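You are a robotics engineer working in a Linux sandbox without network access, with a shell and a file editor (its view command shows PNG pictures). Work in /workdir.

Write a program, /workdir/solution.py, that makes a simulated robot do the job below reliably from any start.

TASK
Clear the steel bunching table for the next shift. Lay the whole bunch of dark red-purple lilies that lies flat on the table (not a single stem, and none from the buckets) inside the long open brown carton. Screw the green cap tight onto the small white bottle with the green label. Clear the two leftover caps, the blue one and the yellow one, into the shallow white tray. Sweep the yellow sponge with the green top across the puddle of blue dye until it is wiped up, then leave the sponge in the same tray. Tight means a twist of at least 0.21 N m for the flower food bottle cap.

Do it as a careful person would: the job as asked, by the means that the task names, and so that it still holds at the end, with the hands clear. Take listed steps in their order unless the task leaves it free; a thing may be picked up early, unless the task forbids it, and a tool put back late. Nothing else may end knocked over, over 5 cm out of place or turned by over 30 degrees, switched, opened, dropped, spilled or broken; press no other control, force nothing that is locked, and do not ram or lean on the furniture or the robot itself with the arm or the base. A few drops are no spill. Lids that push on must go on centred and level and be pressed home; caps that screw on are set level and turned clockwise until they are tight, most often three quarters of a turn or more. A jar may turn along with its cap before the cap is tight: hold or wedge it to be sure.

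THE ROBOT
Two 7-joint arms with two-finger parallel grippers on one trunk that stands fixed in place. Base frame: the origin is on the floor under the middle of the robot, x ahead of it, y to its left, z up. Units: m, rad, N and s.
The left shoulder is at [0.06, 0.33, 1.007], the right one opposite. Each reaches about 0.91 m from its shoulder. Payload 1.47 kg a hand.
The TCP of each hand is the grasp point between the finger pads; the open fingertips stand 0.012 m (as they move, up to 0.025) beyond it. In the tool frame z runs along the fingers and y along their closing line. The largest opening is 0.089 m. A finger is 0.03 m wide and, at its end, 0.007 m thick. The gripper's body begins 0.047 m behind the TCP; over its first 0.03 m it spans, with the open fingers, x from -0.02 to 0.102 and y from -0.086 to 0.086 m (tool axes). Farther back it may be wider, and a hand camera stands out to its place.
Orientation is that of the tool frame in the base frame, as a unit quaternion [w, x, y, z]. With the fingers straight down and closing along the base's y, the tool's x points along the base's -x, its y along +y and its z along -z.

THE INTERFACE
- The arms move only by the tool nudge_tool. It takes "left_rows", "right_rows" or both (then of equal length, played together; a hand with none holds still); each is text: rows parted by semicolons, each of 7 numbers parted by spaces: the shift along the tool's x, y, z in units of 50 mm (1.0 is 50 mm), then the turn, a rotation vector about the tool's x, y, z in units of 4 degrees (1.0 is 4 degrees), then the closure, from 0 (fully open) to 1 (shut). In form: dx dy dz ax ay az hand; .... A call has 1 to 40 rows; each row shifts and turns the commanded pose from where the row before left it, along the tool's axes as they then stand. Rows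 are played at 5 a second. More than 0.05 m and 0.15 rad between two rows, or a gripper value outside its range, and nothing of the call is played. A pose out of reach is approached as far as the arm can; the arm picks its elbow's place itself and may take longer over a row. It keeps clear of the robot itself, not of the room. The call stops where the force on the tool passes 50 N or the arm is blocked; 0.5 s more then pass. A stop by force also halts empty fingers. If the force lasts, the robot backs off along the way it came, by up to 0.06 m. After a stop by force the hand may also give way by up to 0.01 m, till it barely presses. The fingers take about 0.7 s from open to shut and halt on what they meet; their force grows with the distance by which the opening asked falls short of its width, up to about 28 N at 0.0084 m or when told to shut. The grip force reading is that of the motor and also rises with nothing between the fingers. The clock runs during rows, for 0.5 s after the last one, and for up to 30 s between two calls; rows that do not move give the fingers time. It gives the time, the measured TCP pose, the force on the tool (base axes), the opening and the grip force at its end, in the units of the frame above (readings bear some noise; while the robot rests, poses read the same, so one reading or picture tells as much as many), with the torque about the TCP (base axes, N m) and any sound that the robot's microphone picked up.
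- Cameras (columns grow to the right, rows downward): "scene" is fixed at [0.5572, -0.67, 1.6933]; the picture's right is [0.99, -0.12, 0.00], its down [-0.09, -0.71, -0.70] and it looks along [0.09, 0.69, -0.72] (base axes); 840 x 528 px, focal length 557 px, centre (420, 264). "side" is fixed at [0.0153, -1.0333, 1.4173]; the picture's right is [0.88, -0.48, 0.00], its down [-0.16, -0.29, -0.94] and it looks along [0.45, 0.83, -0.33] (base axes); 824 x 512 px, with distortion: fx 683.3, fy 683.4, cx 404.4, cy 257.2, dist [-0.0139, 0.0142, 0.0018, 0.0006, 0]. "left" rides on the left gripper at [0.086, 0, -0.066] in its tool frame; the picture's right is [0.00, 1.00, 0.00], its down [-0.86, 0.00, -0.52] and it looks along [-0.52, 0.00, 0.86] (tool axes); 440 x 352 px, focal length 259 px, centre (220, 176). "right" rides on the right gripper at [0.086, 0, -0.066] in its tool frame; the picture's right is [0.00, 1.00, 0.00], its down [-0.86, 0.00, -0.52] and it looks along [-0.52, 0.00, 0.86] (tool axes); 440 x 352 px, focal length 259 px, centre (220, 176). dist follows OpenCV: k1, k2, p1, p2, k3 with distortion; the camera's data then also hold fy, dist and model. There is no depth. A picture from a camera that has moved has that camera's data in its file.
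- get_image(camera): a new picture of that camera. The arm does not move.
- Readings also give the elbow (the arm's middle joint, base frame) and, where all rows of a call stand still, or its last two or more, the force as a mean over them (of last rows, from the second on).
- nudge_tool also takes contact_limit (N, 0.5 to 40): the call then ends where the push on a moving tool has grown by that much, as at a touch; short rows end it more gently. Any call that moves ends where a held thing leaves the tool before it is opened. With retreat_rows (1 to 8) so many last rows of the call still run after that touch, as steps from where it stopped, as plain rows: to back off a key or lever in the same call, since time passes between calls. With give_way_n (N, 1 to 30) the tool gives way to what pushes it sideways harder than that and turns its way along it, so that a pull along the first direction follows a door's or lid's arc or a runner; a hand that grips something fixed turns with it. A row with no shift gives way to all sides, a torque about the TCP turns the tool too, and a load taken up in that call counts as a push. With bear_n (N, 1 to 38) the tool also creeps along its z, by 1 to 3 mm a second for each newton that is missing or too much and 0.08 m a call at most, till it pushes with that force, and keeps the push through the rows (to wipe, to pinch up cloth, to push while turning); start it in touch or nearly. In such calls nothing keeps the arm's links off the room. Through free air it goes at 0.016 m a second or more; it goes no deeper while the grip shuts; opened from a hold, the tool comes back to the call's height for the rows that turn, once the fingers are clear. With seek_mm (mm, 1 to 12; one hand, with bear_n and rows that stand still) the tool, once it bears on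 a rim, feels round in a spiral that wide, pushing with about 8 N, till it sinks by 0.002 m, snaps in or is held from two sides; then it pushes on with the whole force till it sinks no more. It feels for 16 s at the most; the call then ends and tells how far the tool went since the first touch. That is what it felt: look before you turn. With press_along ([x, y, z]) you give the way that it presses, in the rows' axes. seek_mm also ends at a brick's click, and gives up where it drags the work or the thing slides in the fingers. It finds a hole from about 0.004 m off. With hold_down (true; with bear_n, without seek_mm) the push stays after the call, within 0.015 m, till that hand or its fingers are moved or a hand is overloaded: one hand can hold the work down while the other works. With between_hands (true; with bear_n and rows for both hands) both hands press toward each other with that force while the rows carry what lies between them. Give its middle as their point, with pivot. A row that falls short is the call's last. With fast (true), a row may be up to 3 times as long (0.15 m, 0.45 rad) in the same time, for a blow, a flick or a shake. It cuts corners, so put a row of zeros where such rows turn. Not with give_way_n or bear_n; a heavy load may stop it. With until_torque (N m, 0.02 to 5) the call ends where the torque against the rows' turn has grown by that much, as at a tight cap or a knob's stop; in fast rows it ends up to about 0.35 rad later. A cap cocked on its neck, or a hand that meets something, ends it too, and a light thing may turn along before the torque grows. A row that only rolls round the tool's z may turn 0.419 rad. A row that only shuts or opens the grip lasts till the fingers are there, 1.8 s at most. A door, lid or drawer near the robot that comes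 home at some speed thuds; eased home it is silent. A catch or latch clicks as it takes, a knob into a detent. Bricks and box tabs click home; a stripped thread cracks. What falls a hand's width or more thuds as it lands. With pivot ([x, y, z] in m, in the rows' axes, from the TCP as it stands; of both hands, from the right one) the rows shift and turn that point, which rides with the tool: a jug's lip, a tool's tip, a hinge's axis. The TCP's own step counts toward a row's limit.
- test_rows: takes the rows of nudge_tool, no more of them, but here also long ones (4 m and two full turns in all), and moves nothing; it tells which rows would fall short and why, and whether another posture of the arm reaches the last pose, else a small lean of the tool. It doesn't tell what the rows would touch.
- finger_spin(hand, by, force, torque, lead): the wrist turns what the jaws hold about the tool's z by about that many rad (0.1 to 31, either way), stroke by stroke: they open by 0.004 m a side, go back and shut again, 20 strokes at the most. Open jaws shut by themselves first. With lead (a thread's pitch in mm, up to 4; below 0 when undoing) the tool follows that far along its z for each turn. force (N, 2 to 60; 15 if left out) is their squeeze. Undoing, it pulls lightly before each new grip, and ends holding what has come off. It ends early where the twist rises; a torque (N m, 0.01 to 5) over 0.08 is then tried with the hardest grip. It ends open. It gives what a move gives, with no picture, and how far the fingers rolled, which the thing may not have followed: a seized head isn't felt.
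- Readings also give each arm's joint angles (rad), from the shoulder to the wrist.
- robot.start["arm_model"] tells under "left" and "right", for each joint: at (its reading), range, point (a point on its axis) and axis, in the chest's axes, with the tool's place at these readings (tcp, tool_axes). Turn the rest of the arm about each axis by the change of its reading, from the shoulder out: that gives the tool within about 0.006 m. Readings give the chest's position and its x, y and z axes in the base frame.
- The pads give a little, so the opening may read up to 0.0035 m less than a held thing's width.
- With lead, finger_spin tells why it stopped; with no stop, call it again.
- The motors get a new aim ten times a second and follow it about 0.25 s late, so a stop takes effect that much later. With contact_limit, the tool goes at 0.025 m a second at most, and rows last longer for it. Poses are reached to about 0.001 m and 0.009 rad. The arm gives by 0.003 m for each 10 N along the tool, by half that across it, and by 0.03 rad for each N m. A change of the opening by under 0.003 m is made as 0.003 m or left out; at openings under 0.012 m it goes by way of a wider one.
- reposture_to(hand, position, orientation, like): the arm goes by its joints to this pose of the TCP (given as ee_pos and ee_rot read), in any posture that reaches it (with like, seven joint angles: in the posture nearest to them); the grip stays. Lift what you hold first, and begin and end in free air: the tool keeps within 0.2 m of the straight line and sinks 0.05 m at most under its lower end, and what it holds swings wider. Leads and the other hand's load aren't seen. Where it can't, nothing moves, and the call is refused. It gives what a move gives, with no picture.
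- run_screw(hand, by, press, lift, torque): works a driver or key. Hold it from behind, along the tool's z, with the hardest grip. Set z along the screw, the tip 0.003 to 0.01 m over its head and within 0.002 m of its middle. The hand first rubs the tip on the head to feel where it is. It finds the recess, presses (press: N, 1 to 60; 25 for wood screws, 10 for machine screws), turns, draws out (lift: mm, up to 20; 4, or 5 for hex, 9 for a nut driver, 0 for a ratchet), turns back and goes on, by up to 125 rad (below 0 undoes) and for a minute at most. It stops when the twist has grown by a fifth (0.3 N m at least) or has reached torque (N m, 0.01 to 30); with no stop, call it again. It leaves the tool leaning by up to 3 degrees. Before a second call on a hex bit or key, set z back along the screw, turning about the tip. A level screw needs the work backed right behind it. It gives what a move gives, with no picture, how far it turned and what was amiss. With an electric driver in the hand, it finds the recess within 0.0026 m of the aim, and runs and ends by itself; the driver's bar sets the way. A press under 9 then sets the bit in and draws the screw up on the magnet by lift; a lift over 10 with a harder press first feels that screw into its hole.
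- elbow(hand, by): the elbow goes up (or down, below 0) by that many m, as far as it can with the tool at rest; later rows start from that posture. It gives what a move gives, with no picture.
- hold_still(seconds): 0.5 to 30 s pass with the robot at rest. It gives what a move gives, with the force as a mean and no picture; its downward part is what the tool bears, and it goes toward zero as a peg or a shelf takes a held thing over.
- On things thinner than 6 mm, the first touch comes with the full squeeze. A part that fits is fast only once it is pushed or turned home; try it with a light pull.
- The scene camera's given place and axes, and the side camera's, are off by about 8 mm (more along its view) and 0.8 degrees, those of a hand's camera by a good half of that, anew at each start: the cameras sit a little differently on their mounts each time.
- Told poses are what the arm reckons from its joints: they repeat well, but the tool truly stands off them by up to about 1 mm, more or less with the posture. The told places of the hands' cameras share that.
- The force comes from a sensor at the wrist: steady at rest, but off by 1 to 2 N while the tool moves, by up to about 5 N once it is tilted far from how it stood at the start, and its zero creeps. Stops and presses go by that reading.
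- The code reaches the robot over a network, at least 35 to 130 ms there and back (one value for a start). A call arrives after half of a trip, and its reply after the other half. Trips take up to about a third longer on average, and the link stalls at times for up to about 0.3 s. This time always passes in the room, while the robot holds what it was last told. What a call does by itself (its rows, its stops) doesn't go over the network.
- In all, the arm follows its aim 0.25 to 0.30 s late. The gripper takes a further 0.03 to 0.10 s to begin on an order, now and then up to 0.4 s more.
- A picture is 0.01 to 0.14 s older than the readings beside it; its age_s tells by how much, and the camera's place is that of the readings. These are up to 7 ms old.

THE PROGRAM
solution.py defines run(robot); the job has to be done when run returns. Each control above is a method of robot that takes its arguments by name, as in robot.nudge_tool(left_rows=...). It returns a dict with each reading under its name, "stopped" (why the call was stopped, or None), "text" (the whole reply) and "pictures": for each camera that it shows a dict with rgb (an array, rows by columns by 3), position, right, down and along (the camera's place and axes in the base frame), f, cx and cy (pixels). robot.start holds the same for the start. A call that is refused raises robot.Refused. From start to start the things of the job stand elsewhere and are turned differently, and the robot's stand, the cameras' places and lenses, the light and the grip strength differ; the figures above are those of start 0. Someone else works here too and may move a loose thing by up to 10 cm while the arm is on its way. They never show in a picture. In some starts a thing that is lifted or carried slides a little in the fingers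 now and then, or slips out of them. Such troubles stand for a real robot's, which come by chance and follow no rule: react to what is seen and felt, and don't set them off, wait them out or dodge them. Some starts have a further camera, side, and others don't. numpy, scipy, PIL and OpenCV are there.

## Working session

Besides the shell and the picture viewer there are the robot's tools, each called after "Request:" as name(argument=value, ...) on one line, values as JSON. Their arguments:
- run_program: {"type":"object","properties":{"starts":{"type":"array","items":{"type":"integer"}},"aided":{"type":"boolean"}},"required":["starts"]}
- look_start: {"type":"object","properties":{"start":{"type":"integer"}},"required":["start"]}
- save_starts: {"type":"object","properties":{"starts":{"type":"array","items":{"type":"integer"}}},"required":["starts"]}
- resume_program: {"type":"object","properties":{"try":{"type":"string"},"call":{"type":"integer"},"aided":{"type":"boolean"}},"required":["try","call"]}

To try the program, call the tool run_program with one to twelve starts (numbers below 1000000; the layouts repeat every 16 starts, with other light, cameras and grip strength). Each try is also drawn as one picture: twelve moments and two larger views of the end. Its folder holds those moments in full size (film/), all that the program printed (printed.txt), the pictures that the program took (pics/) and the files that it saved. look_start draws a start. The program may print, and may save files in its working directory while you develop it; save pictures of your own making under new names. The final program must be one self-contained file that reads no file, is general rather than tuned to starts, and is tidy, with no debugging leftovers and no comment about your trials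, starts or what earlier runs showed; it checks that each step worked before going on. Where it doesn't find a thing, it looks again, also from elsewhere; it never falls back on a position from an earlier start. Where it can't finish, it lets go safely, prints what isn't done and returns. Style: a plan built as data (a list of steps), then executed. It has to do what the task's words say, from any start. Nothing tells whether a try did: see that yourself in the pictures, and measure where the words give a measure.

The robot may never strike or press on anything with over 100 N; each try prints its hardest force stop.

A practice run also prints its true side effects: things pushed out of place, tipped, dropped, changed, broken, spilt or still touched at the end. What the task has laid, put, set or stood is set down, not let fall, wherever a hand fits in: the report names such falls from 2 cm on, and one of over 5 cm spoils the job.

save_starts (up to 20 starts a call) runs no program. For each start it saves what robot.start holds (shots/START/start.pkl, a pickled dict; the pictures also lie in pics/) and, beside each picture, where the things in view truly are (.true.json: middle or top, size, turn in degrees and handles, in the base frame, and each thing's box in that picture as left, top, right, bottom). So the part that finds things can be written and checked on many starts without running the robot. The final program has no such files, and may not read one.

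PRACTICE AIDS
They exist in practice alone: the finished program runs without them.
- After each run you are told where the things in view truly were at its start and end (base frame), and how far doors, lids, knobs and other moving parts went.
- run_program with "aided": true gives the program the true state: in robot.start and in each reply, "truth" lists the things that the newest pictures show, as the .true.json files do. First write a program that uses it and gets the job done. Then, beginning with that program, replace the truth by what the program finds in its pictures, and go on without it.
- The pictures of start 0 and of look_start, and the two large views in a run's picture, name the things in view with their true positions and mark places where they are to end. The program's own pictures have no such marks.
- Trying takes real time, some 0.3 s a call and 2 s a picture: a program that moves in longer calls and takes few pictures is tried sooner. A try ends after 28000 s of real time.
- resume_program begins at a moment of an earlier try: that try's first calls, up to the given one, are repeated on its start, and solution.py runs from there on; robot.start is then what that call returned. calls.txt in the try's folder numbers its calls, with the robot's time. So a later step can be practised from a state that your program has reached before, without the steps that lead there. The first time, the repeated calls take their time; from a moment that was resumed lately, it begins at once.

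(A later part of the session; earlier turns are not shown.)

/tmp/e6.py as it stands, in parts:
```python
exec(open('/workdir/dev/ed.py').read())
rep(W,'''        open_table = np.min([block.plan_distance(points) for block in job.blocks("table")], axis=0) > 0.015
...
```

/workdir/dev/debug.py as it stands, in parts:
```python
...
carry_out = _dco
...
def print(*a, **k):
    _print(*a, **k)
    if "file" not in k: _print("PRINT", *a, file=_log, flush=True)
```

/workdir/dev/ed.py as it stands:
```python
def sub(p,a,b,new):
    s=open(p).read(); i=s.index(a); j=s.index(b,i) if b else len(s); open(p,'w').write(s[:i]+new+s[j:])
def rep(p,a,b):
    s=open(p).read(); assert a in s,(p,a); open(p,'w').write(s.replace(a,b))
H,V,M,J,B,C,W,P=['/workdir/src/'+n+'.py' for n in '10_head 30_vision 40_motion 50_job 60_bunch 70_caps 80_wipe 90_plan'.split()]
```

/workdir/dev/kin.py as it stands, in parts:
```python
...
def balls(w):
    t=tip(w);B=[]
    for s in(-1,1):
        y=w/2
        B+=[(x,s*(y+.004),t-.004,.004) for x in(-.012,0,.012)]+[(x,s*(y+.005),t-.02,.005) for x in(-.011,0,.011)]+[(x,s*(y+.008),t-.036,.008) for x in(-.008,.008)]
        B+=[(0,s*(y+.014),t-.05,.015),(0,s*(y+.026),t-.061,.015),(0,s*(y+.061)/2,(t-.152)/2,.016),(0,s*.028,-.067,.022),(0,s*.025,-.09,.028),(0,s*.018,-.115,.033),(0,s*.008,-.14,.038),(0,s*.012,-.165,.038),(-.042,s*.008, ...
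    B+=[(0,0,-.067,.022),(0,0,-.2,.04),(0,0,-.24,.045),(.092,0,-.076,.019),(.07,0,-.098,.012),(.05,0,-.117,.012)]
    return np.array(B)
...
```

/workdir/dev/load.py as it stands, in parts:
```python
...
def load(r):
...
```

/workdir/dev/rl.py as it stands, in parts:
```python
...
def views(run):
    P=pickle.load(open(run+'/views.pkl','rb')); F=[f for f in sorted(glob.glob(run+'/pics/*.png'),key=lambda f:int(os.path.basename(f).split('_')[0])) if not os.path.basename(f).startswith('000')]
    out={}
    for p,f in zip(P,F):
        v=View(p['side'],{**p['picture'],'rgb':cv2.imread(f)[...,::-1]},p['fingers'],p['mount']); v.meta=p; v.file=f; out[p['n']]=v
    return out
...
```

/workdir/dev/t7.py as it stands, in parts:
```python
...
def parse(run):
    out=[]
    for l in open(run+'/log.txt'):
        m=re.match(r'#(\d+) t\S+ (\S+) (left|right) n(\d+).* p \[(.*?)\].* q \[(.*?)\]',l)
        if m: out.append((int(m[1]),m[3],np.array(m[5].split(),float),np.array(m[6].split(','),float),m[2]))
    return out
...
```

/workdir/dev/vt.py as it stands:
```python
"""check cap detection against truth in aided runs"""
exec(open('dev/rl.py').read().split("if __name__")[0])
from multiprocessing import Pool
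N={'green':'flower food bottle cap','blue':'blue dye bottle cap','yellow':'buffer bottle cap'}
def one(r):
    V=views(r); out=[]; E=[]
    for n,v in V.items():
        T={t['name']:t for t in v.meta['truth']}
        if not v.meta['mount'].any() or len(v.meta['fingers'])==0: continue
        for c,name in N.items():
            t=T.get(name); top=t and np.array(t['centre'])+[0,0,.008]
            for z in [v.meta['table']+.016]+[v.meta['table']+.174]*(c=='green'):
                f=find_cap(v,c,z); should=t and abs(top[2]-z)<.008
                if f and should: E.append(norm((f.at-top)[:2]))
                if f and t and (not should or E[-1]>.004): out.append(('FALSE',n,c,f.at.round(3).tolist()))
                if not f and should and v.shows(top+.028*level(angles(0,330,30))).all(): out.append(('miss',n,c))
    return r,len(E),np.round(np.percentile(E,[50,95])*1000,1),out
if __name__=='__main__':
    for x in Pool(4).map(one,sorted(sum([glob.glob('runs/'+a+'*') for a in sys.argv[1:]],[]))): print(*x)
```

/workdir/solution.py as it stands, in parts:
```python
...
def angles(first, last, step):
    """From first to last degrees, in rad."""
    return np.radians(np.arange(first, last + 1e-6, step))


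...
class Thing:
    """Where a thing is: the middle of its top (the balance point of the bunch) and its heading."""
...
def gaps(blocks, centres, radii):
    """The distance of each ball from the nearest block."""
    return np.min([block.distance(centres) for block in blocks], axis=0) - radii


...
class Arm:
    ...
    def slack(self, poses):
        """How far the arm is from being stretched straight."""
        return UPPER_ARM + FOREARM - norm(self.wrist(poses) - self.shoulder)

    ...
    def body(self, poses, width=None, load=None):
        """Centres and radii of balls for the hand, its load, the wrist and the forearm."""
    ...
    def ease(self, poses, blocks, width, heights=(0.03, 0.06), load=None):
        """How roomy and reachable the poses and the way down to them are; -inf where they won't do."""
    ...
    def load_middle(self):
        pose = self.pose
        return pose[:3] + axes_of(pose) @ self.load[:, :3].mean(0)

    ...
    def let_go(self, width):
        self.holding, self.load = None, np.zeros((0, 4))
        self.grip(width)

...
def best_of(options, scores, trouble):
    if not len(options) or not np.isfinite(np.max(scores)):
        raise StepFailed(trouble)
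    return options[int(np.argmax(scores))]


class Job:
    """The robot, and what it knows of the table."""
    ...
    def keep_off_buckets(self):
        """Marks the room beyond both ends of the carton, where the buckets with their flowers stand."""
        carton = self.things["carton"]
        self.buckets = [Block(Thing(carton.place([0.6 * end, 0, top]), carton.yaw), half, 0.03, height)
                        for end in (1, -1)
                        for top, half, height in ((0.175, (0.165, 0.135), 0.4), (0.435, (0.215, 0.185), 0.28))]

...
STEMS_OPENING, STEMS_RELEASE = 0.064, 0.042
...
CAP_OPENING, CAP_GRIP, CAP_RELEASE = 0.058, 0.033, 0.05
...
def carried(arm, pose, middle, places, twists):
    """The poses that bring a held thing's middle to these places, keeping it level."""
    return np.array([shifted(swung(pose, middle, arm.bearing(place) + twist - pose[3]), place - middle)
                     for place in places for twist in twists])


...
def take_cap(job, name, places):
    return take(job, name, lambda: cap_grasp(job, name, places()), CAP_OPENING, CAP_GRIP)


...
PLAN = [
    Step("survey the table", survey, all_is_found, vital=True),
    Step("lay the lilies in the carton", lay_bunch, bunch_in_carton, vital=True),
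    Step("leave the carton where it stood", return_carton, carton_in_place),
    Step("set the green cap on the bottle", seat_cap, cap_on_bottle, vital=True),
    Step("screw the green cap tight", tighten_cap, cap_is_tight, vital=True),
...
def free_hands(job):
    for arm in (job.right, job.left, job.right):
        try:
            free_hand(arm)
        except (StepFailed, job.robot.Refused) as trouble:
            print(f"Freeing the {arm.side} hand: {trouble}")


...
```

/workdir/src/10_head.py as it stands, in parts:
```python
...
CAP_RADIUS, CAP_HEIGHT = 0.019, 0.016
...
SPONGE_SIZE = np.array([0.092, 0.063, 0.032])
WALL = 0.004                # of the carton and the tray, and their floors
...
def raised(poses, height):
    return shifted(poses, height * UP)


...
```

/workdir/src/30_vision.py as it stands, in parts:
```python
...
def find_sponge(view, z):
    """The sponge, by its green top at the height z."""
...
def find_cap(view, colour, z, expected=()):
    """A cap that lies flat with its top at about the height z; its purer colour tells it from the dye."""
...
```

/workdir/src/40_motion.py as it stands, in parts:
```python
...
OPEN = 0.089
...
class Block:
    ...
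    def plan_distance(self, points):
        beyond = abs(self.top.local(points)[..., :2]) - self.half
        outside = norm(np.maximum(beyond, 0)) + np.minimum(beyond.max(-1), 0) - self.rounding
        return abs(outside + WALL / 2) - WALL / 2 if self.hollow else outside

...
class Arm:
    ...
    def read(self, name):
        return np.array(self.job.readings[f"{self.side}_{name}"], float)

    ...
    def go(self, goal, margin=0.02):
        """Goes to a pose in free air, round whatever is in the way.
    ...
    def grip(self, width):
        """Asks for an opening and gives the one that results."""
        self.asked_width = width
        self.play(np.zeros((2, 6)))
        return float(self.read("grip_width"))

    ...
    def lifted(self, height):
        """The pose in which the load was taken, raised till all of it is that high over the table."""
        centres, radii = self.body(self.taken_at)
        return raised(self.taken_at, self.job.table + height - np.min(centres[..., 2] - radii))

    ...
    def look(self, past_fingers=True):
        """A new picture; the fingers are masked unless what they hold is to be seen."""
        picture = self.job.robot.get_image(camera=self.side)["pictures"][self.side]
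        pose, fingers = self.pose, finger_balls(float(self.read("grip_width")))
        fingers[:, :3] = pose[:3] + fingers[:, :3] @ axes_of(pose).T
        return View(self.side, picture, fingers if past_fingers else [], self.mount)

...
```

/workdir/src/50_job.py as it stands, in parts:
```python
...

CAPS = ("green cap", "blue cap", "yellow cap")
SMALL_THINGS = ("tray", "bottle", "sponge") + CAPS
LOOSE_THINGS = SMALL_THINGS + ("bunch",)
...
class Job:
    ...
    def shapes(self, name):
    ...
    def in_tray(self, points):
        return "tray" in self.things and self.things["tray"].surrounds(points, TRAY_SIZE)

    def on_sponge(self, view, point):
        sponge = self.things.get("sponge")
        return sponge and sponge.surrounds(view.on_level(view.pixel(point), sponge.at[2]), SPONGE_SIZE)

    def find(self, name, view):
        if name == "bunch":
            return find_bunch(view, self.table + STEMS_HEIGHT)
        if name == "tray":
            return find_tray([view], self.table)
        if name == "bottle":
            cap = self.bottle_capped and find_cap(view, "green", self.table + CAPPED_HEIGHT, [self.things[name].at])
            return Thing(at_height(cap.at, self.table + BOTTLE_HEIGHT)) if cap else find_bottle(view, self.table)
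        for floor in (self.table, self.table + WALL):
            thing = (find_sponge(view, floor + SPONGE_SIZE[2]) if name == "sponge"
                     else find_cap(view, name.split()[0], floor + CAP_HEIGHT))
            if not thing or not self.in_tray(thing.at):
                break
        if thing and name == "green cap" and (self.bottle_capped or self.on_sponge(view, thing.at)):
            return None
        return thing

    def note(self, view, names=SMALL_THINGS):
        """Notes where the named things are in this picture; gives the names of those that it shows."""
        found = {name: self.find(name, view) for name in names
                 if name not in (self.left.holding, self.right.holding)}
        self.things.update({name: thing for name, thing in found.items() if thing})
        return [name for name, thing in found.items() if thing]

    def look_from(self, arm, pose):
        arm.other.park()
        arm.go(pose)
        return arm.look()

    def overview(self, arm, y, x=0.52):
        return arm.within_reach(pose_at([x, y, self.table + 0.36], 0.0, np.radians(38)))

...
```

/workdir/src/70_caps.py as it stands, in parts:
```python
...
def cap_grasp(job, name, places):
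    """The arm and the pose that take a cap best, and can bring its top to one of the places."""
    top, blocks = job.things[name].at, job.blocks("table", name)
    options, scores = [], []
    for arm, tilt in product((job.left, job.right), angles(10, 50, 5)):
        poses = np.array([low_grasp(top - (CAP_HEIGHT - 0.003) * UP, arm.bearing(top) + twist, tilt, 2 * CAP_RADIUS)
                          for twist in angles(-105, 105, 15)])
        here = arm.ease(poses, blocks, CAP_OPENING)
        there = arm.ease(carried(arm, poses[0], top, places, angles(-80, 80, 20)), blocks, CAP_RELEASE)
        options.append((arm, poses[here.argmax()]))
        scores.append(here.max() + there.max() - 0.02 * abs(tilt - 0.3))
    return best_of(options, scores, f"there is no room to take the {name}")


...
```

```bash
cd /workdir; for r in 008_start0 011_start1 011_start5; do f=runs/$r/log.txt; n=$(grep -n 'slipped out\|left the tool' $f | head -1 | cut -d: -f1); echo == $r; sed -n "$((n)),\$p" $f | grep 'LOOK.*|\|PRINT' | head -4 | cut -c1-220; done; cat dev/mock.py | head -150; cat dev/mk.sh dev/mf.sh
```

```text
== 008_start0
PRINT To put the yellow cap in the tray: the right hand did not get there: stopped in row 14 (right hand): the held thing left the tool; the commanded pose is now the measured one
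#182 LOOK left | buffcap [0.644, -0.224, 0.872] -93.0 180
#204 LOOK left | sponnge [0.519, -0.088, 0.888]  
#212 LOOK left | sponnge [0.548, -0.256, 0.88]  
== 011_start1
PRINT To put the blue cap in the tray: the right hand did not get there: stopped in row 12 (right hand): the held thing left the tool; the commanded pose is now the measured one
#147 LOOK left | bluecap [0.633, 0.032, 0.868] -96.0 
#168 LOOK left | bluecap [0.647, -0.341, 0.872] -140.0 
#195 LOOK left | buffcap [0.646, -0.275, 0.872] -124.0 
== 011_start5
PRINT To put the yellow cap in the tray: the right hand did not get there: stopped in row 9 (right hand): the held thing left the tool; the commanded pose is now the measured one
#175 LOOK left | buffcap [0.56, -0.027, 0.868] -38.0 
#199 LOOK left | buffcap [0.648, -0.344, 0.872] -89.0 
#226 LOOK left | sponnge [0.508, -0.069, 0.888]  
"""Kinematic mock: python3 dev/mock.py [-v] [-m SEED(move things at random first)] starts..."""
import sys,glob,pickle,json,time,traceback,copy,os
os.environ.setdefault('OMP_NUM_THREADS','1'); os.environ.setdefault('OPENBLAS_NUM_THREADS','1')
exec("".join(open(f).read() for f in sorted(glob.glob('/workdir/src/*.py'))))
cv2.setNumThreads(1)
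np.set_printoptions(precision=3,suppress=True,linewidth=200)
NAMES={'alstroemeria bunch':'bunch','open bouquet carton':'carton','flower food bottle':'bottle','flower food bottle cap':'green cap','blue dye bottle cap':'blue cap','buffer bottle cap':'yellow cap','ornament tray':'tray','sponge':'sponge'}
HEIGHT={'carton':.125,'bottle':.168,'green cap':.016,'blue cap':.016,'yellow cap':.016,'tray':.035,'sponge':.032}
WIDTH={'bunch':.027,'bottle':.065,'green cap':.0374,'blue cap':.0374,'yellow cap':.0374,'sponge':.047}
class Refused(Exception): pass
class Mock:
    Refused=Refused
    def __init__(s,start,verbose=False):
        s.start=pickle.load(open(f'/workdir/shots/{start}/start.pkl','rb')); s.v=verbose; s.n=0; s.t=0; s.notes=[]; s.pics=0
        s.T={}
        for f in glob.glob(f'/workdir/shots/{start}/pics/*.true.json'):
            for t in [v for v in json.load(open(f)).values() if isinstance(v,list)][0]:
                if t['name'] in NAMES and 'centre' in t:
                    n=NAMES[t['name']]; s.T[n]=Thing(at_height(t['centre'],.86+HEIGHT.get(n,.038)),np.radians(t.get('yaw',0)))
        c=s.T['carton']; c.yaw=np.pi/2
        s.T.setdefault('green cap',Thing(at_height(c.at+[-.19,.04,0],.876)))
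        s.T['bunch'].at=s.T['bunch'].place([-.028,0,0])
        s.dye=at_height(c.at+[-.30,.09,0],.86)+np.array([(x,y,0) for x in np.arange(-.035,.036,.005) for y in np.arange(-.06,.061,.005) if (x/.035)**2+(y/.06)**2<1])
        s.q={h:np.array(s.start[h+'_joint angles']) for h in('left','right')}; s.w={h:OPEN for h in s.q}; s.held={h:None for h in s.q}
        s.cmd={h:s.fk(h,s.q[h])[:2] for h in s.q}; s.tight=False; s.hook=None; s.high={}
    def note(s,t):
        who=">".join(f.name for f in traceback.extract_stack()[-9:-2] if f.name not in('play','follow','call','nudge_tool','carry_out','attempt','<lambda>','run','<module>','trial'))
        s.notes.append(f'#{s.n} {who}: {t}')
    def fk(s,h,q):
        m=s.start['arm_model'][h]; R=np.eye(3); t=np.array(s.start['chest position']); P=[];A=[]
        Rs=turn(np.array(m['axis'])*(q-m['at'])[:,None])
        for i in range(7):
            p=np.array(m['point'][i]); P.append(R@p+t); A.append(R@m['axis'][i]); t=t+R@(p-Rs[i]@p); R=R@Rs[i]
        U,_,Vt=np.linalg.svd(R@np.array(m['tool_axes']).T)
        return R@m['tcp']+t,U@Vt,np.array(P),np.array(A)
    def ik(s,h,q,p,R,n=25):
        rg=np.array(s.start['arm_model'][h]['range'])+[.05,-.05]
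        for i in range(n):
            t,Rt,P,A=s.fk(h,q); e=np.r_[p-t,0.3*turn_vector(R@Rt.T)]
            if norm(e)<2e-4: break
            J=np.r_[np.cross(A,t-P).T,0.3*A.T]; dq=J.T@np.linalg.solve(J@J.T+1e-4*np.eye(6),e)
            q=np.clip(q+dq*min(1,.3/abs(dq).max()),rg[:,0],rg[:,1])
        return q,norm(e)
    def reply(s,stopped=None,**k):
        r={'stopped':stopped,'t':s.t,'text':'',**k}
        for h in s.q:
            p,R,P,_=s.fk(h,s.q[h]); x,y,z,w=Rotation.from_matrix(R).as_quat()
            F=np.zeros(3); M=np.zeros(3)
            if s.held[h] and s.held[h][0]=='bunch' and s.T['bunch'].at[2]>.905: F[2]=-2.9; M=np.cross(s.T['bunch'].at-p,F)
            r.update({h+'_ee_pos':p,h+'_ee_rot':[w,x,y,z],h+'_grip_width':s.w[h],h+'_finger_force':15*bool(s.held[h]),h+'_joint angles':s.q[h],h+'_ft_force':F,h+'_moment':M,h+'_elbow':P[3]})
        return r
    def true_blocks(s,*without):
        j=copy.copy(s.job); j.things=s.T; j.bottle_capped=False
        return {n:Job.shapes(j,n) for n in s.T if n not in without}
    def floor(s,n):
        at=s.T[n].at
        if n=='green cap' and norm((at-s.T['bottle'].at)[:2])<.005: return .86+CAPPED_HEIGHT+.001
        ins=lambda k,size: np.all(abs(s.T[k].local(at))[:2]<size[:2]/2)
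        return .86+HEIGHT.get(n,.038)+WALL*(ins('tray',TRAY_SIZE) or ins('carton',CARTON_SIZE))
    def nudge_tool(s,left_rows=None,right_rows=None,**o):
        h='left' if left_rows else 'right'; s.n+=1; stopped=None; s.t+=.6
        if s.hook: s.hook(s)
        rows=np.array([[float(v) for v in r.split()] for r in (left_rows or right_rows).split(';')])
        if len(rows)>40 or (norm(rows[:,:3])>1.0001).any() or (norm(rows[:,3:6])*np.radians(4)>.15).any(): s.note('REFUSED'); raise Refused('rows')
        p,R=s.fk(h,s.q[h])[:2]; arm=getattr(s.job,h); worst=(0.001,None); jump=0
        for r in rows:
            s.t+=.2; p0,R0=p,R; p=p+R@r[:3]*.05; R=R@turn(np.radians(4)*r[3:6]); q0=s.q[h]
            s.q[h],e=s.ik(h,s.q[h],(p+p0)/2,R0@turn(np.radians(2)*r[3:6]),3); s.q[h],e=s.ik(h,s.q[h],p,R); jump=max(jump,abs(s.q[h]-q0).max())
            s.qmax=np.maximum(getattr(s,'qmax',0),abs(s.q[h])[[0,4]]*bool(s.held[h] and s.held[h][0]!='bottle'))
            ask=OPEN*(1-r[6]); H=s.held[h]
            if H and ask>WIDTH[H[0]]:
                n=H[0]; d=s.T[n].at[2]-s.floor(n); s.T[n].at[2]-=d; s.held[h]=H=None
                if d>.015: s.note(f'DROP {n} {d:.3f}')
            if not H:
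                s.w[h]=ask
                for n in WIDTH:
                    l=s.T[n].local(p); near={'bunch':abs(l[0])<.12 and np.hypot(l[1],l[2])<.025,'bottle':norm(l[:2])<.015 and l[2]<-.04,'sponge':norm(l)<.04}.get(n,norm(l)<.025)
                    if near and ask<WIDTH[n]: s.held[h]=H=(n,(s.T[n].at-p)@R,level(s.T[n].yaw)@R); s.w[h]=WIDTH[n]; break
            if H:
                n=H[0]; s.T[n]=Thing(p+R@H[1],heading(R@H[2]))
                s.high[n]=max(s.high.get(n,0),round(s.T[n].at[2]-.86-HEIGHT.get(n,.038),2))
                if n=='bottle' and s.T['green cap'].at[2]>1: s.T['green cap'].at=s.T[n].at+.007*UP
                if 'contact_limit' in o and p[2]<p0[2] and s.T[n].at[2]<s.floor(n)-.0005: stopped='touch'
                if n=='sponge' and 'bear_n' in o: s.dye=s.dye[~np.all(abs(s.T[n].local(s.dye))[:,:2]<SPONGE_SIZE[:2]/2,1)]
            if o.get('contact_limit')==8:
                c=s.T['carton']; b=s.true_blocks()['carton']; pen=-arm.clearance(pose_of(p,R),b,s.w[h])[0]
                s.push=getattr(s,'push',0)+norm(p-p0)
                if s.push>.012: d=unit(p-p0)*min(s.push-.012,norm(p-p0)); c.at=c.at+.66*d*(1,1,0); c.yaw-=d[0]*1.55
            elif r[:6].any():
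                s.push=0; body=arm.body(pose_of(p,R),s.w[h])
                for n,b in s.true_blocks(*[x[0] for x in s.held.values() if x]).items():
                    g=gaps(b,*body).min()
                    if g<worst[0] and n!='bunch' and not (n=='green cap' and s.T[n].at[2]>1) and not(n=='bottle' and H and 'contact_limit' in o): worst=(g,n)
            if e>.004: s.note(f'SHORT {h} {e:.3f} q {s.q[h].round(1)}'); break
            if stopped: break
        if worst[1] and worst[0]<-.001: s.note(f'HIT {worst[1]} {worst[0]:.3f}')
        if jump>1.0: s.note(f'jump {jump:.1f}')
        if s.v: print(s.n,">".join(f.name for f in traceback.extract_stack()[-8:-3] if f.name not in('play','follow')),h,len(rows),pose_of(p,R),s.q[h].round(1),stopped or '')
        return s.reply(stopped)
    def test_rows(s,left_rows=None,right_rows=None):
        h='left' if left_rows else 'right'; s.n+=1; q=s.q[h]; p,R=s.fk(h,q)[:2]
        rows=np.array([[float(v) for v in r.split()] for r in (left_rows or right_rows).split(';')]); assert len(rows)<=40
        for r in rows:
            p0,R0=p,R; p=p+R@r[:3]*.05; R=R@turn(np.radians(4)*r[3:6])
            q,e=s.ik(h,q,(p+p0)/2,R0@turn(np.radians(2)*r[3:6]),3); q,e=s.ik(h,q,p,R)
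            if e>.003: s.note(f'would fall short {q.round(1)}'); return {'stopped':None,'text':'',h+' hand would fall short':'row'}
        return {'stopped':None,'text':''}
    def elbow(s,hand,by):
        s.n+=1; s.t+=.8; s.elbows=getattr(s,'elbows',0)+1; q=s.q[hand]; p,R,P,A=s.fk(hand,q); z0=P[3,2]
        for i in range(80):
            t,_,P,A=s.fk(hand,q); N=np.linalg.svd(np.r_[np.cross(A,t-P).T,.3*A.T])[2][-1]
            c=[s.ik(hand,q+d*N,p,R,5) for d in(.05,-.05)]; c=[(s.fk(hand,x)[2][3,2],x) for x,e in c if e<1e-3]
            if not c or max(a for a,_ in c)<P[3,2]+2e-4: break
            q=max(c,key=lambda a:a[0])[1]
        if P[3,2]>z0+.008: s.q[hand]=q
        return s.reply()
    def reposture_to(s,hand,position,orientation,like):
        s.n+=1; s.t+=5; w,x,y,z=orientation; s.q[hand],e=s.ik(hand,np.array(like,float),np.array(position),Rotation.from_quat([x,y,z,w]).as_matrix(),80); s.reps=getattr(s,'reps',0)+1; return s.reply()
    def hold_still(s,seconds): s.n+=1; s.t+=seconds; return s.reply()
    def finger_spin(s,hand,**k):
        s.n+=1; s.t+=20; r=0.1 if s.tight else 4.4; s.tight=True; return s.reply('the twist at the wrist rose to the torque asked for',**{'fingers rolled':r})
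    def get_image(s,camera):
        s.n+=1; s.pics+=1; p,R=s.fk(camera,s.q[camera])[:2]
        return {'pictures':{camera:dict(rgb=None,f=259,cx=220,cy=176,position=p+R@CAMERA_AT,right=R@[0,1,0],down=R@[-.856,0,-.517],along=R@[-.517,0,.856])}}
def _vinit(self,side,picture,fingers,mount):
    self.side=side; self.f,self.centre=259,np.array([219.5,175.5]); self.told_at=picture['position']; self.told_axes=np.column_stack([picture[k] for k in("right","down","along")]); self.remount(mount)
    self.free=np.ones((352,440),np.uint8); self.T=copy.deepcopy(R_.T); self.dye=R_.dye
    for ball in fingers: cv2.circle(self.free,[int(v) for v in self.pixel(ball[:3])],int(self.f*(ball[3]+.007)/((ball[:3]-self.at)@self.axes[:,2])),0,-1)
    o=getattr(R_.job,side).other; self.other=o.body(o.pose); self.tb=R_.true_blocks()
View.__init__=_vinit
def vis(view,name,pts):
    pts=np.atleast_2d(pts); ray=pts[:,None]+(view.at-pts)[:,None]*np.linspace(.04,.9,40)[:,None]
    ok=view.shows(pts)&((pts-view.at)@view.axes[:,2]>.03)
    ok&=gaps([b for n in('bottle','carton','sponge') if n!=name and not(n=='bottle' and pts[0,2]>1.02) for b in view.tb[n]],ray,0).min(1)>0.002
    return ok&((norm(ray[:,:,None]-view.other[0][0])-view.other[1]).min((1,2))>0)
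def seen(view,name,offs,z=None,share=.99):
    t=view.T[name]
    if vis(view,name,t.place(offs)).mean()<share or (z is not None and abs(z-t.at[2])>.02): return None
    return Thing(t.at.copy() if z is None else view.on_level(view.pixel(t.at),z),t.yaw if name not in CAPS else 0.)
RING=level(angles(0,315,45)); RECT=np.array([(x,y,0) for x in(-.5,0,.5) for y in(-.5,0,.5)])
def find_cap(view,colour,z,expected=()): return seen(view,colour+' cap',RING*.019,z,.7)
def find_bottle(view,table): return None if abs(view.T['green cap'].at[2]-1.035)<.003 else seen(view,'bottle',RING*.015)
def find_tray(views,table): return seen(views[-1],'tray',RECT*TRAY_SIZE,None,.6)
def find_carton(views,table): return next((c for v in views if (c:=seen(v,'carton',RECT*CARTON_SIZE,None,.4))),None)
def find_sponge(view,z): return seen(view,'sponge',RECT*SPONGE_SIZE,z)
def find_bunch(view,z): return seen(view,'bunch',[(x,0,0) for x in(-.24,0,.3)])
def stems_offset(view,bunch):
    o=bunch.local(view.T['bunch'].at); assert view.shows(bunch.place([-.28,0,-.015]))[0]; return o[:2] if abs(o[1])<.03 else None
def find_held_cap(view,expected): return view.T['green cap'].at.copy()
def calibrate(s,table): return {'left':np.zeros(6),'right':np.zeros(6)},.86,0.1
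#!/bin/bash
# mk.sh [-m seed] : mock on all 16 layouts
cd /workdir
timeout 560 python3 dev/mock.py $@ 0 1 2 3 4 5 6 7 > out/m1.txt 2>&1 &
timeout 560 python3 dev/mock.py $@ 8 9 10 11 12 13 14 15 > out/m2.txt 2>&1; wait; cat out/m1.txt out/m2.txt | cut -c1-220 | head -${N:-45}
#!/bin/bash
cd /workdir; N=400 dev/mk.sh -m $1 | grep -v "not done yet\|^--\|HIT carton -0.001\|slipped out" | sed -E 's/#[0-9]+ //; s/[a-z_>]*: (MOVED|SLIP)/\1/; s/ calls.* dye/ dye/; s/ high.*//; s/^ +//' | uniq | cut -c1-110 | tr '\n' '|' | sed 's/|==/\n==/g'; echo
```

```bash
cd /workdir; cat > /tmp/e.py <<'E'
exec(open('/workdir/dev/ed.py').read())
sub(J,'    def on_sponge','    def find(self','''    def floor_under(self, name, point):
        """How high over the table a cap or the sponge would lie at that point."""
        if name in CAPS and "sponge" in self.things and self.shapes("sponge")[0].plan_distance(point) < 0.01:
            return SPONGE_SIZE[2]
        return WALL if self.in_tray(point) else 0.0

''')
sub(J,'        for floor in (self.table, self.table + WALL):','    def note(self','''        if name == "green cap" and self.bottle_capped:
            return None
        for floor in (0.0, WALL, SPONGE_SIZE[2]) if name in SPARE_CAPS else (0.0, WALL):
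            thing = (find_sponge(view, self.table + floor + SPONGE_SIZE[2]) if name == "sponge"
                     else find_cap(view, name.split()[0], self.table + floor + CAP_HEIGHT))
            if thing and self.floor_under(name, thing.at) == floor:
                return thing
        return None

''')
rep(J,'CAPS = ("green cap", "blue cap", "yellow cap")\n','SPARE_CAPS = ("blue cap", "yellow cap")\nCAPS = ("green cap",) + SPARE_CAPS\n')
rep(J,'''        arm.go(pose)
        return arm.look()
''','''        arm.go(pose)
        if arm.asked_width < OPEN and not arm.holding:
            arm.grip(OPEN)
        return arm.look()
''')
rep(C,'''    top, blocks = job.things[name].at, job.blocks("table", name)
''','''    top = job.things[name].at
    blocks = job.blocks(name, "sponge" if top[2] > job.table + SPONGE_SIZE[2] else "table")
''')
rep(M,'''        return raised(self.taken_at, self.job.table + height - np.min(centres[..., 2] - radii))''','''        return raised(self.taken_at, height + max(self.job.table - np.min(centres[..., 2] - radii), 0))''')
rep(M,'raised till all of it is that high over the table.','raised till all of it is that far off its support.')
E
python3 /tmp/e.py; cat dev/e6.py dev/build.sh; (python3 dev/vt.py 012_start1 2>&1 | cut -c1-260)
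```

```text
def run(robot):
    job = Job(robot); arm = job.left; pose = arm.pose
    for cam in ("scene", "left"):
        for t in robot.get_image(camera=cam).get("truth") or []:
            if t["name"].startswith("alst"):
                print(cam, t, "in tool", (np.array(t["centre"]) - pose[:3]) @ axes_of(pose), pose, arm.read("grip_width"))
#!/bin/bash
cd /workdir
if [ "$1" = final ]; then cat src/*.py > solution.py; else cat src/*.py dev/debug.py > solution.py; fi
python3 -c "import ast;ast.parse(open('solution.py').read())"; wc -l solution.py
runs/012_start16 47 [0.9 2.4] [('miss', 99, 'yellow'), ('FALSE', 101, 'green', [0.476, -0.094, 0.874])]
runs/012_start17 41 [1.1 2.6] [('miss', 101, 'yellow')]
runs/012_start18 55 [1.3 3.1] []
runs/012_start19 40 [0.6 3.3] [('miss', 100, 'yellow'), ('miss', 106, 'green')]
```

```bash
cd /workdir; N=60 dev/mk.sh | cut -c1-150
```

```text
== 0/None calls 334 pics 42 elb 29 rep 0 t 362 cpu 11 qmax [0.7 1.2] dye 0 high [0.18, 0.19, 0.0, 0.05, 0.07, 0.06]
== 1/None calls 333 pics 42 elb 37 rep 0 t 360 cpu 12 qmax [1.  0.9] dye 0 high [0.17, 0.19, 0.0, 0.07, 0.05, 0.05]
== 2/None calls 363 pics 44 elb 27 rep 0 t 397 cpu 16 qmax [1.  1.1] dye 0 high [0.18, 0.19, 0.0, 0.06, 0.06, 0.05]
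== 3/None calls 338 pics 42 elb 34 rep 0 t 371 cpu 13 qmax [0.7 0.8] dye 0 high [0.18, 0.19, 0.0, 0.05, 0.06, 0.05]
== 4/None calls 351 pics 44 elb 22 rep 0 t 392 cpu 12 qmax [0.9 1.1] dye 0 high [0.18, 0.19, 0.01, 0.06, 0.05, 0.05]
== 5/None calls 340 pics 42 elb 31 rep 0 t 367 cpu 16 qmax [1.  0.7] dye 0 high [0.18, 0.19, 0.0, 0.08, 0.06, 0.05]
== 6/None calls 329 pics 42 elb 28 rep 0 t 362 cpu 27 qmax [0.9 0.9] dye 0 high [0.17, 0.19, 0.0, 0.07, 0.14, 0.06]
== 7/None calls 331 pics 42 elb 24 rep 0 t 360 cpu 12 qmax [0.7 1.2] dye 0 high [0.17, 0.19, 0.0, 0.07, 0.06, 0.05]
== 8/None calls 334 pics 42 elb 26 rep 0 t 366 cpu 12 qmax [0.9 0.5] dye 0 high [0.18, 0.19, 0.01, 0.06, 0.05, 0.05]
== 9/None calls 342 pics 42 elb 31 rep 0 t 374 cpu 15 qmax [1.2 0.9] dye 0 high [0.18, 0.19, 0.0, 0.05, 0.05, 0.05]
== 10/None calls 328 pics 42 elb 30 rep 0 t 357 cpu 12 qmax [0.6 0.6] dye 0 high [0.18, 0.19, 0.0, 0.06, 0.06, 0.05]
== 11/None calls 368 pics 44 elb 34 rep 0 t 406 cpu 12 qmax [0.6 0.6] dye 0 high [0.23, 0.19, 0.01, 0.05, 0.05, 0.05] 
    #122 lay_bunch>lower_bunch>lower: HIT carton -0.001
== 12/None calls 328 pics 42 elb 27 rep 0 t 358 cpu 14 qmax [0.9 1.4] dye 0 high [0.17, 0.19, 0.0, 0.05, 0.05, 0.05]
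== 13/None calls 343 pics 42 elb 30 rep 0 t 372 cpu 15 qmax [0.7 1.1] dye 0 high [0.18, 0.19, 0.0, 0.05, 0.07, 0.06]
== 14/None calls 347 pics 42 elb 32 rep 2 t 381 cpu 15 qmax [2.4 1. ] dye 0 high [0.18, 0.19, 0.0, 0.08, 0.05, 0.06]
== 15/None calls 365 pics 44 elb 35 rep 0 t 399 cpu 13 qmax [1.2 0.7] dye 0 high [0.18, 0.19, 0.01, 0.06, 0.05, 0.05]
```

```bash
cd /workdir; python3 - <<'E'
import pickle,re
P=pickle.load(open('runs/016_start400006/views.pkl','rb'))
m={p['side']:p['mount'].tolist() for p in P}; tb=P[-1]['table']
l=[x for x in open('runs/016_start400006/log.txt') if 'find_carton' in x][-1]; print(l)
c=re.search(r'Thing\(.*\)',l).group(0).replace('array','np.array')
open('dev/e7.py','w').write(f'''
def run(robot):
    job = Job(robot); job.table={float(tb)}; job.left.mount=np.array({m['left']}); job.right.mount=np.array({m['right']})
    job.calibrated=job.bottle_capped=job.cap_tight=True; t=job.table
    T=lambda x,y,z,yaw=0: Thing(np.array([x,y,t+z]),np.radians(yaw))
    job.things={{"carton":{c},"tray":T(.586,-.252,.035),"bottle":T(.6085,-.101,.168),"sponge":T(.52,-.109,.032,90),"yellow cap":T(.67,.09,.016),"blue cap":T(.52,0,.016)}}
    job.keep_off_buckets(); job.right.asked_width=CAP_GRIP
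    free_hands(job)
    carry_out(job, PLAN[5])
    place = job.things["sponge"].place([0.015,0,0.02])
    arm = take_cap(job, "yellow cap", lambda: [place])
    poses = carried(arm, arm.pose, arm.load_middle(), [place], angles(-90, 90, 10))
    pose = best_of(poses, arm.ease(poses, job.blocks("table"), CAP_RELEASE), "x")
    arm.go(pose, margin=0.01); arm.let_go(CAP_RELEASE); free_hands(job)
    for step in PLAN[6:]: print(step.goal, carry_out(job, step))
    free_hands(job)
''')
E
cat src/*.py dev/debug.py dev/e7.py > solution.py
```

```text
    find_carton -> Thing(at=array([ 0.85  , -0.0493,  0.9835]), yaw=np.float64(1.5697758144763023)) 1.2s
```

Request:
resume_program(try="016_start400006", call=316)

```text
start 400006: the program ran to its end; ended at 677 s after 170 calls; force stops 0; side effects: none; picture: runs/017_start400006/film.png
truly, at the start (base frame, m): alstroemeria bunch middle [0.549, 0.423, 0.9], turned -88.0 degrees; open bouquet carton middle [0.85, -0.05, 0.922], turned -90.0 degrees; flower food bottle middle [0.609, -0.099, 0.944], turned 83.0 degrees; blue dye bottle cap middle [0.67, 0.19, 0.868], turned -90.0 degrees; ornament tray middle [0.589, -0.252, 0.877], turned 1.0 degrees; buffer bottle cap middle [0.67, 0.09, 0.868], turned -90.0 degrees; sponge middle [0.52, -0.11, 0.876]
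truly, at the end (base frame, m): alstroemeria bunch middle [0.848, -0.006, 0.904], turned -101.0 degrees; open bouquet carton middle [0.85, -0.05, 0.922], turned -90.0 degrees; flower food bottle middle [0.609, -0.101, 0.944], turned 78.0 degrees; blue dye bottle cap middle [0.638, -0.223, 0.872], turned -125.0 degrees; ornament tray middle [0.589, -0.252, 0.877], turned 1.0 degrees; buffer bottle cap middle [0.638, -0.28, 0.872], turned 137.0 degrees; sponge middle [0.556, -0.252, 0.88]; daisy bunch middle [0.72, -0.499, 1.137], turned 135.0 degrees; chrysanthemum bunch middle [0.721, 0.392, 1.137], turned -135.0 degrees; chrysanthemum bunch middle [0.721, 0.551, 1.137], turned 135.0 degrees; daisy bunch middle [0.72, -0.659, 1.137], turned -135.0 degrees; flower food bottle cap middle [0.609, -0.101, 1.024], turned 23.0 degrees
put the yellow cap in the tray True
wipe up the dye True
leave the sponge in the tray True
```

```bash
cd /workdir; grep -n 'saw\|=====\|PRINT\|take>grip' runs/017_start400006/log.txt | sed 's/ F \[.* w / w /; s/ q \[.*\] / /' | cut -c1-200 | head -32; cp -r src bak/src_017
```

```text
5:===== put the blue cap in the tray
11:    saw | tray [ 0.586 -0.249] 0 | bottle [ 0.6086 -0.1005] 0 | sponge [ 0.5204 -0.1086] 90 | blue cap [0.5745 0.0694] 0 | yellow cap [0.6699 0.0905] 0
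18:    saw | blue cap [0.5746 0.0689] 0
20:#21 t463.1 clear_cap>take_cap>take>grip right n2  p [0.571 0.066 0.888 0.66  0.277 0.214] sl0.151 w 0.0376 17.0  
33:    saw | tray [ 0.589 -0.252] 0 | bottle [ 0.6085 -0.1024] 0 | sponge [ 0.5206 -0.1113] 90 | blue cap [ 0.6384 -0.2227] 0 | yellow cap [0.6706 0.0905] 0
36:    saw | tray [ 0.589 -0.252] 0 | bottle [ 0.6083 -0.1023] 0 | sponge [ 0.5205 -0.1103] 90 | blue cap [ 0.6382 -0.2227] 0 | yellow cap [0.6706 0.0907] 0
37:===== put the blue cap in the tray True 488.4
42:    saw | tray [ 0.586 -0.249] 0 | bottle [ 0.6086 -0.1003] 0 | sponge [ 0.5204 -0.1086] 90 | blue cap [ 0.6384 -0.2219] 0 | yellow cap [0.6698 0.0904] 0
49:    saw | yellow cap [0.67   0.0899] 0
51:#60 t517.9 <module>>take_cap>take>grip right n2  p [0.667 0.087 0.888 0.867 0.282 0.332] sl0.078 w 0.0376 16.8  
58:===== put the yellow cap in the tray
63:    saw | tray [ 0.586 -0.252] 0 | bottle [ 0.6089 -0.1011] 0 | blue cap [ 0.6384 -0.222 ] 0 | yellow cap [ 0.5182 -0.0964] 0
69:    saw | yellow cap [ 0.5176 -0.0966] 0
71:#87 t556.6 clear_cap>take_cap>take>grip right n2  p [ 0.515 -0.1    0.921  0.736  0.265  0.236] sl0.274 w 0.0372 17.0  
85:    saw | tray [ 0.586 -0.252] 0 | bottle [ 0.6081 -0.1024] 0 | sponge [ 0.5214 -0.1123] 90 | blue cap [ 0.6379 -0.2225] 0 | yellow cap [ 0.6377 -0.2802] 0
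88:    saw | tray [ 0.589 -0.252] 0 | bottle [ 0.6077 -0.1029] 0 | blue cap [ 0.6379 -0.2227] 0 | yellow cap [ 0.6376 -0.2802] 0
89:===== put the yellow cap in the tray True 585.5
90:PRINT put the yellow cap in the tray True
91:===== wipe up the dye
96:    saw | sponge [ 0.5216 -0.1083] 89
101:    saw | tray [ 0.586 -0.252] 0 | bottle [ 0.608  -0.1011] 0 | sponge [ 0.5215 -0.1113] 90 | blue cap [ 0.6383 -0.2222] 0 | yellow cap [ 0.6376 -0.2792] 0
106:    saw | sponge [ 0.5208 -0.1122] 90
108:#129 t617.5 wipe_dye>take_sponge>take>grip right n2  p [ 0.52  -0.13   0.896  1.562  0.009  0.686] sl0.258 w 0.0464 6.5  
123:    saw
126:    saw | bottle [ 0.6084 -0.1002] 0 | yellow cap [ 0.6378 -0.28  ] 0
127:===== wipe up the dye True 651.8
128:PRINT wipe up the dye True
129:===== leave the sponge in the tray
141:    saw | tray [ 0.589 -0.252] 0 | bottle [ 0.6082 -0.1024] 0 | sponge [ 0.5561 -0.2519] 79 | blue cap [ 0.6384 -0.2224] 0 | yellow cap [ 0.6379 -0.28  ] 0
143:    saw | tray [ 0.589 -0.252] 0 | bottle [ 0.6083 -0.1024] 0 | sponge [ 0.5562 -0.2518] 79 | blue cap [ 0.6386 -0.2224] 0 | yellow cap [ 0.6381 -0.28  ] 0
144:===== leave the sponge in the tray True 671.1
145:PRINT leave the sponge in the tray True
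```

View /workdir/runs/017_start400006/film.png

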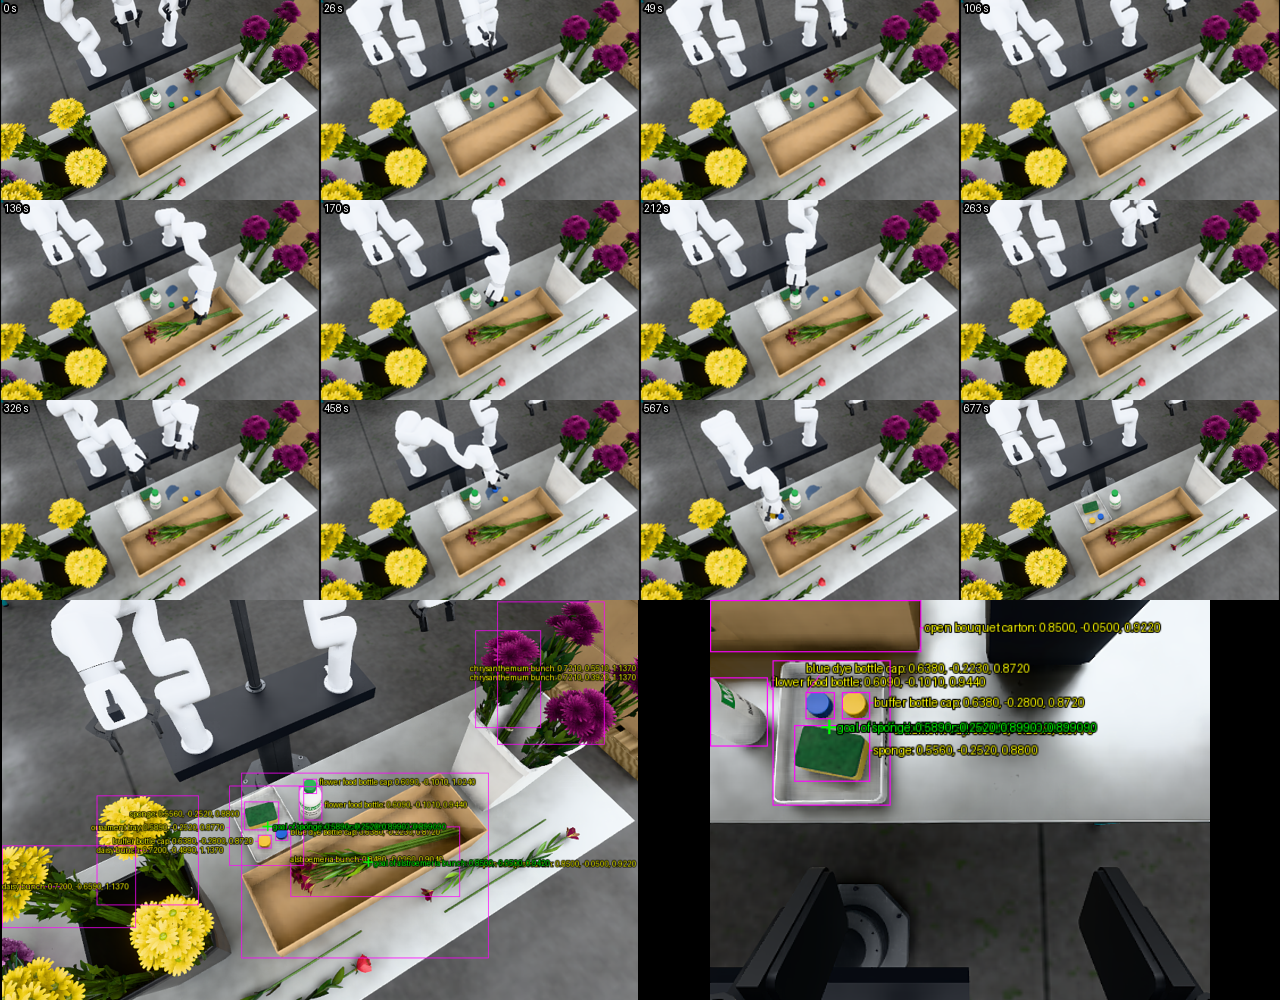

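```bash
cd /workdir; cat > dev/build.sh <<'E'
#!/bin/bash
cd /workdir
python3 - "$1" <<'P'
import glob,sys,ast
s="\n\n\n".join(open(f).read().strip("\n") for f in sorted(glob.glob("src/*.py")))+"\n"
if sys.argv[1]!="final": s+=open("dev/debug.py").read()
ast.parse(s); open("solution.py","w").write(s); print(s.count("\n"),"lines")
P
E
dev/build.sh final; awk 'length>120{print FILENAME":"FNR": "length": "$0}' src/*.py; python3 - <<'E'
import re,ast,collections
s=open('/workdir/solution.py').read(); c=collections.Counter(re.findall(r'[A-Za-z_]\w*',s)); t=ast.parse(s)
names={n.name for n in ast.walk(t) if isinstance(n,(ast.FunctionDef,ast.ClassDef))}|{n.id for n in ast.walk(t) if isinstance(n,ast.Name) and isinstance(n.ctx,ast.Store)}|{n.attr for n in ast.walk(t) if isinstance(n,ast.Attribute) and isinstance(n.ctx,ast.Store)}|{a.asname or a.name for n in ast.walk(t) if isinstance(n,(ast.Import,ast.ImportFrom)) for a in n.names}
print('unused',[n for n in names if c[n]<2])
for f in ast.walk(t):
    if isinstance(f,ast.FunctionDef):
        st={n.id for n in ast.walk(f) if isinstance(n,ast.Name) and isinstance(n.ctx,ast.Store)}|{a.arg for a in f.args.args}; ld={n.id for n in ast.walk(f) if isinstance(n,ast.Name) and isinstance(n.ctx,ast.Load)}
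        if st-ld-{'_','self'}: print(f.name,st-ld)
print('triple blank',s.count('\n\n\n\n'))
E
```

```text
1716 lines
src/60_bunch.py:57: 123:         return np.concatenate([inside[[0, -1]].ravel() - 0.010, gaps(blocks, *arm.body(pose, STEMS_RELEASE, balls[:0]))[0],
unused []
triple blank 0
```

```bash
cd /workdir; cat > /tmp/e.py <<'E'
exec(open('/workdir/dev/ed.py').read())
rep(B,'''        return np.concatenate([inside[[0, -1]].ravel() - 0.010, gaps(blocks, *arm.body(pose, STEMS_RELEASE, balls[:0]))[0],
                               [arm.slack(pose)]]) - values[6]
''','''        room = gaps(blocks, *arm.body(pose, STEMS_RELEASE, balls[:0]))[0]
        return np.concatenate([inside[[0, -1]].ravel() - 0.010, room, [arm.slack(pose)]]) - values[6]
''')
E
python3 /tmp/e.py; dev/build.sh final; python3 dev/mock.py 2 | cut -c1-150; rm -rf bak/src_018; cp -r src bak/src_018; cp solution.py bak/solution_018.py; python3 -c "
import random; random.seed(18); print([random.randrange(200,62000)*16+l for l in (10,4,5,11,6,2,15,0,14,12,3,9)])"
```

```text
1716 lines
== 2/None calls 363 pics 44 elb 27 rep 0 t 397 cpu 14 qmax [1.  1.1] dye 0 high [0.18, 0.19, 0.0, 0.06, 0.06, 0.05]
[193274, 131972, 696757, 473835, 354006, 254322, 210767, 516480, 661902, 521244, 195059, 506281]
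```

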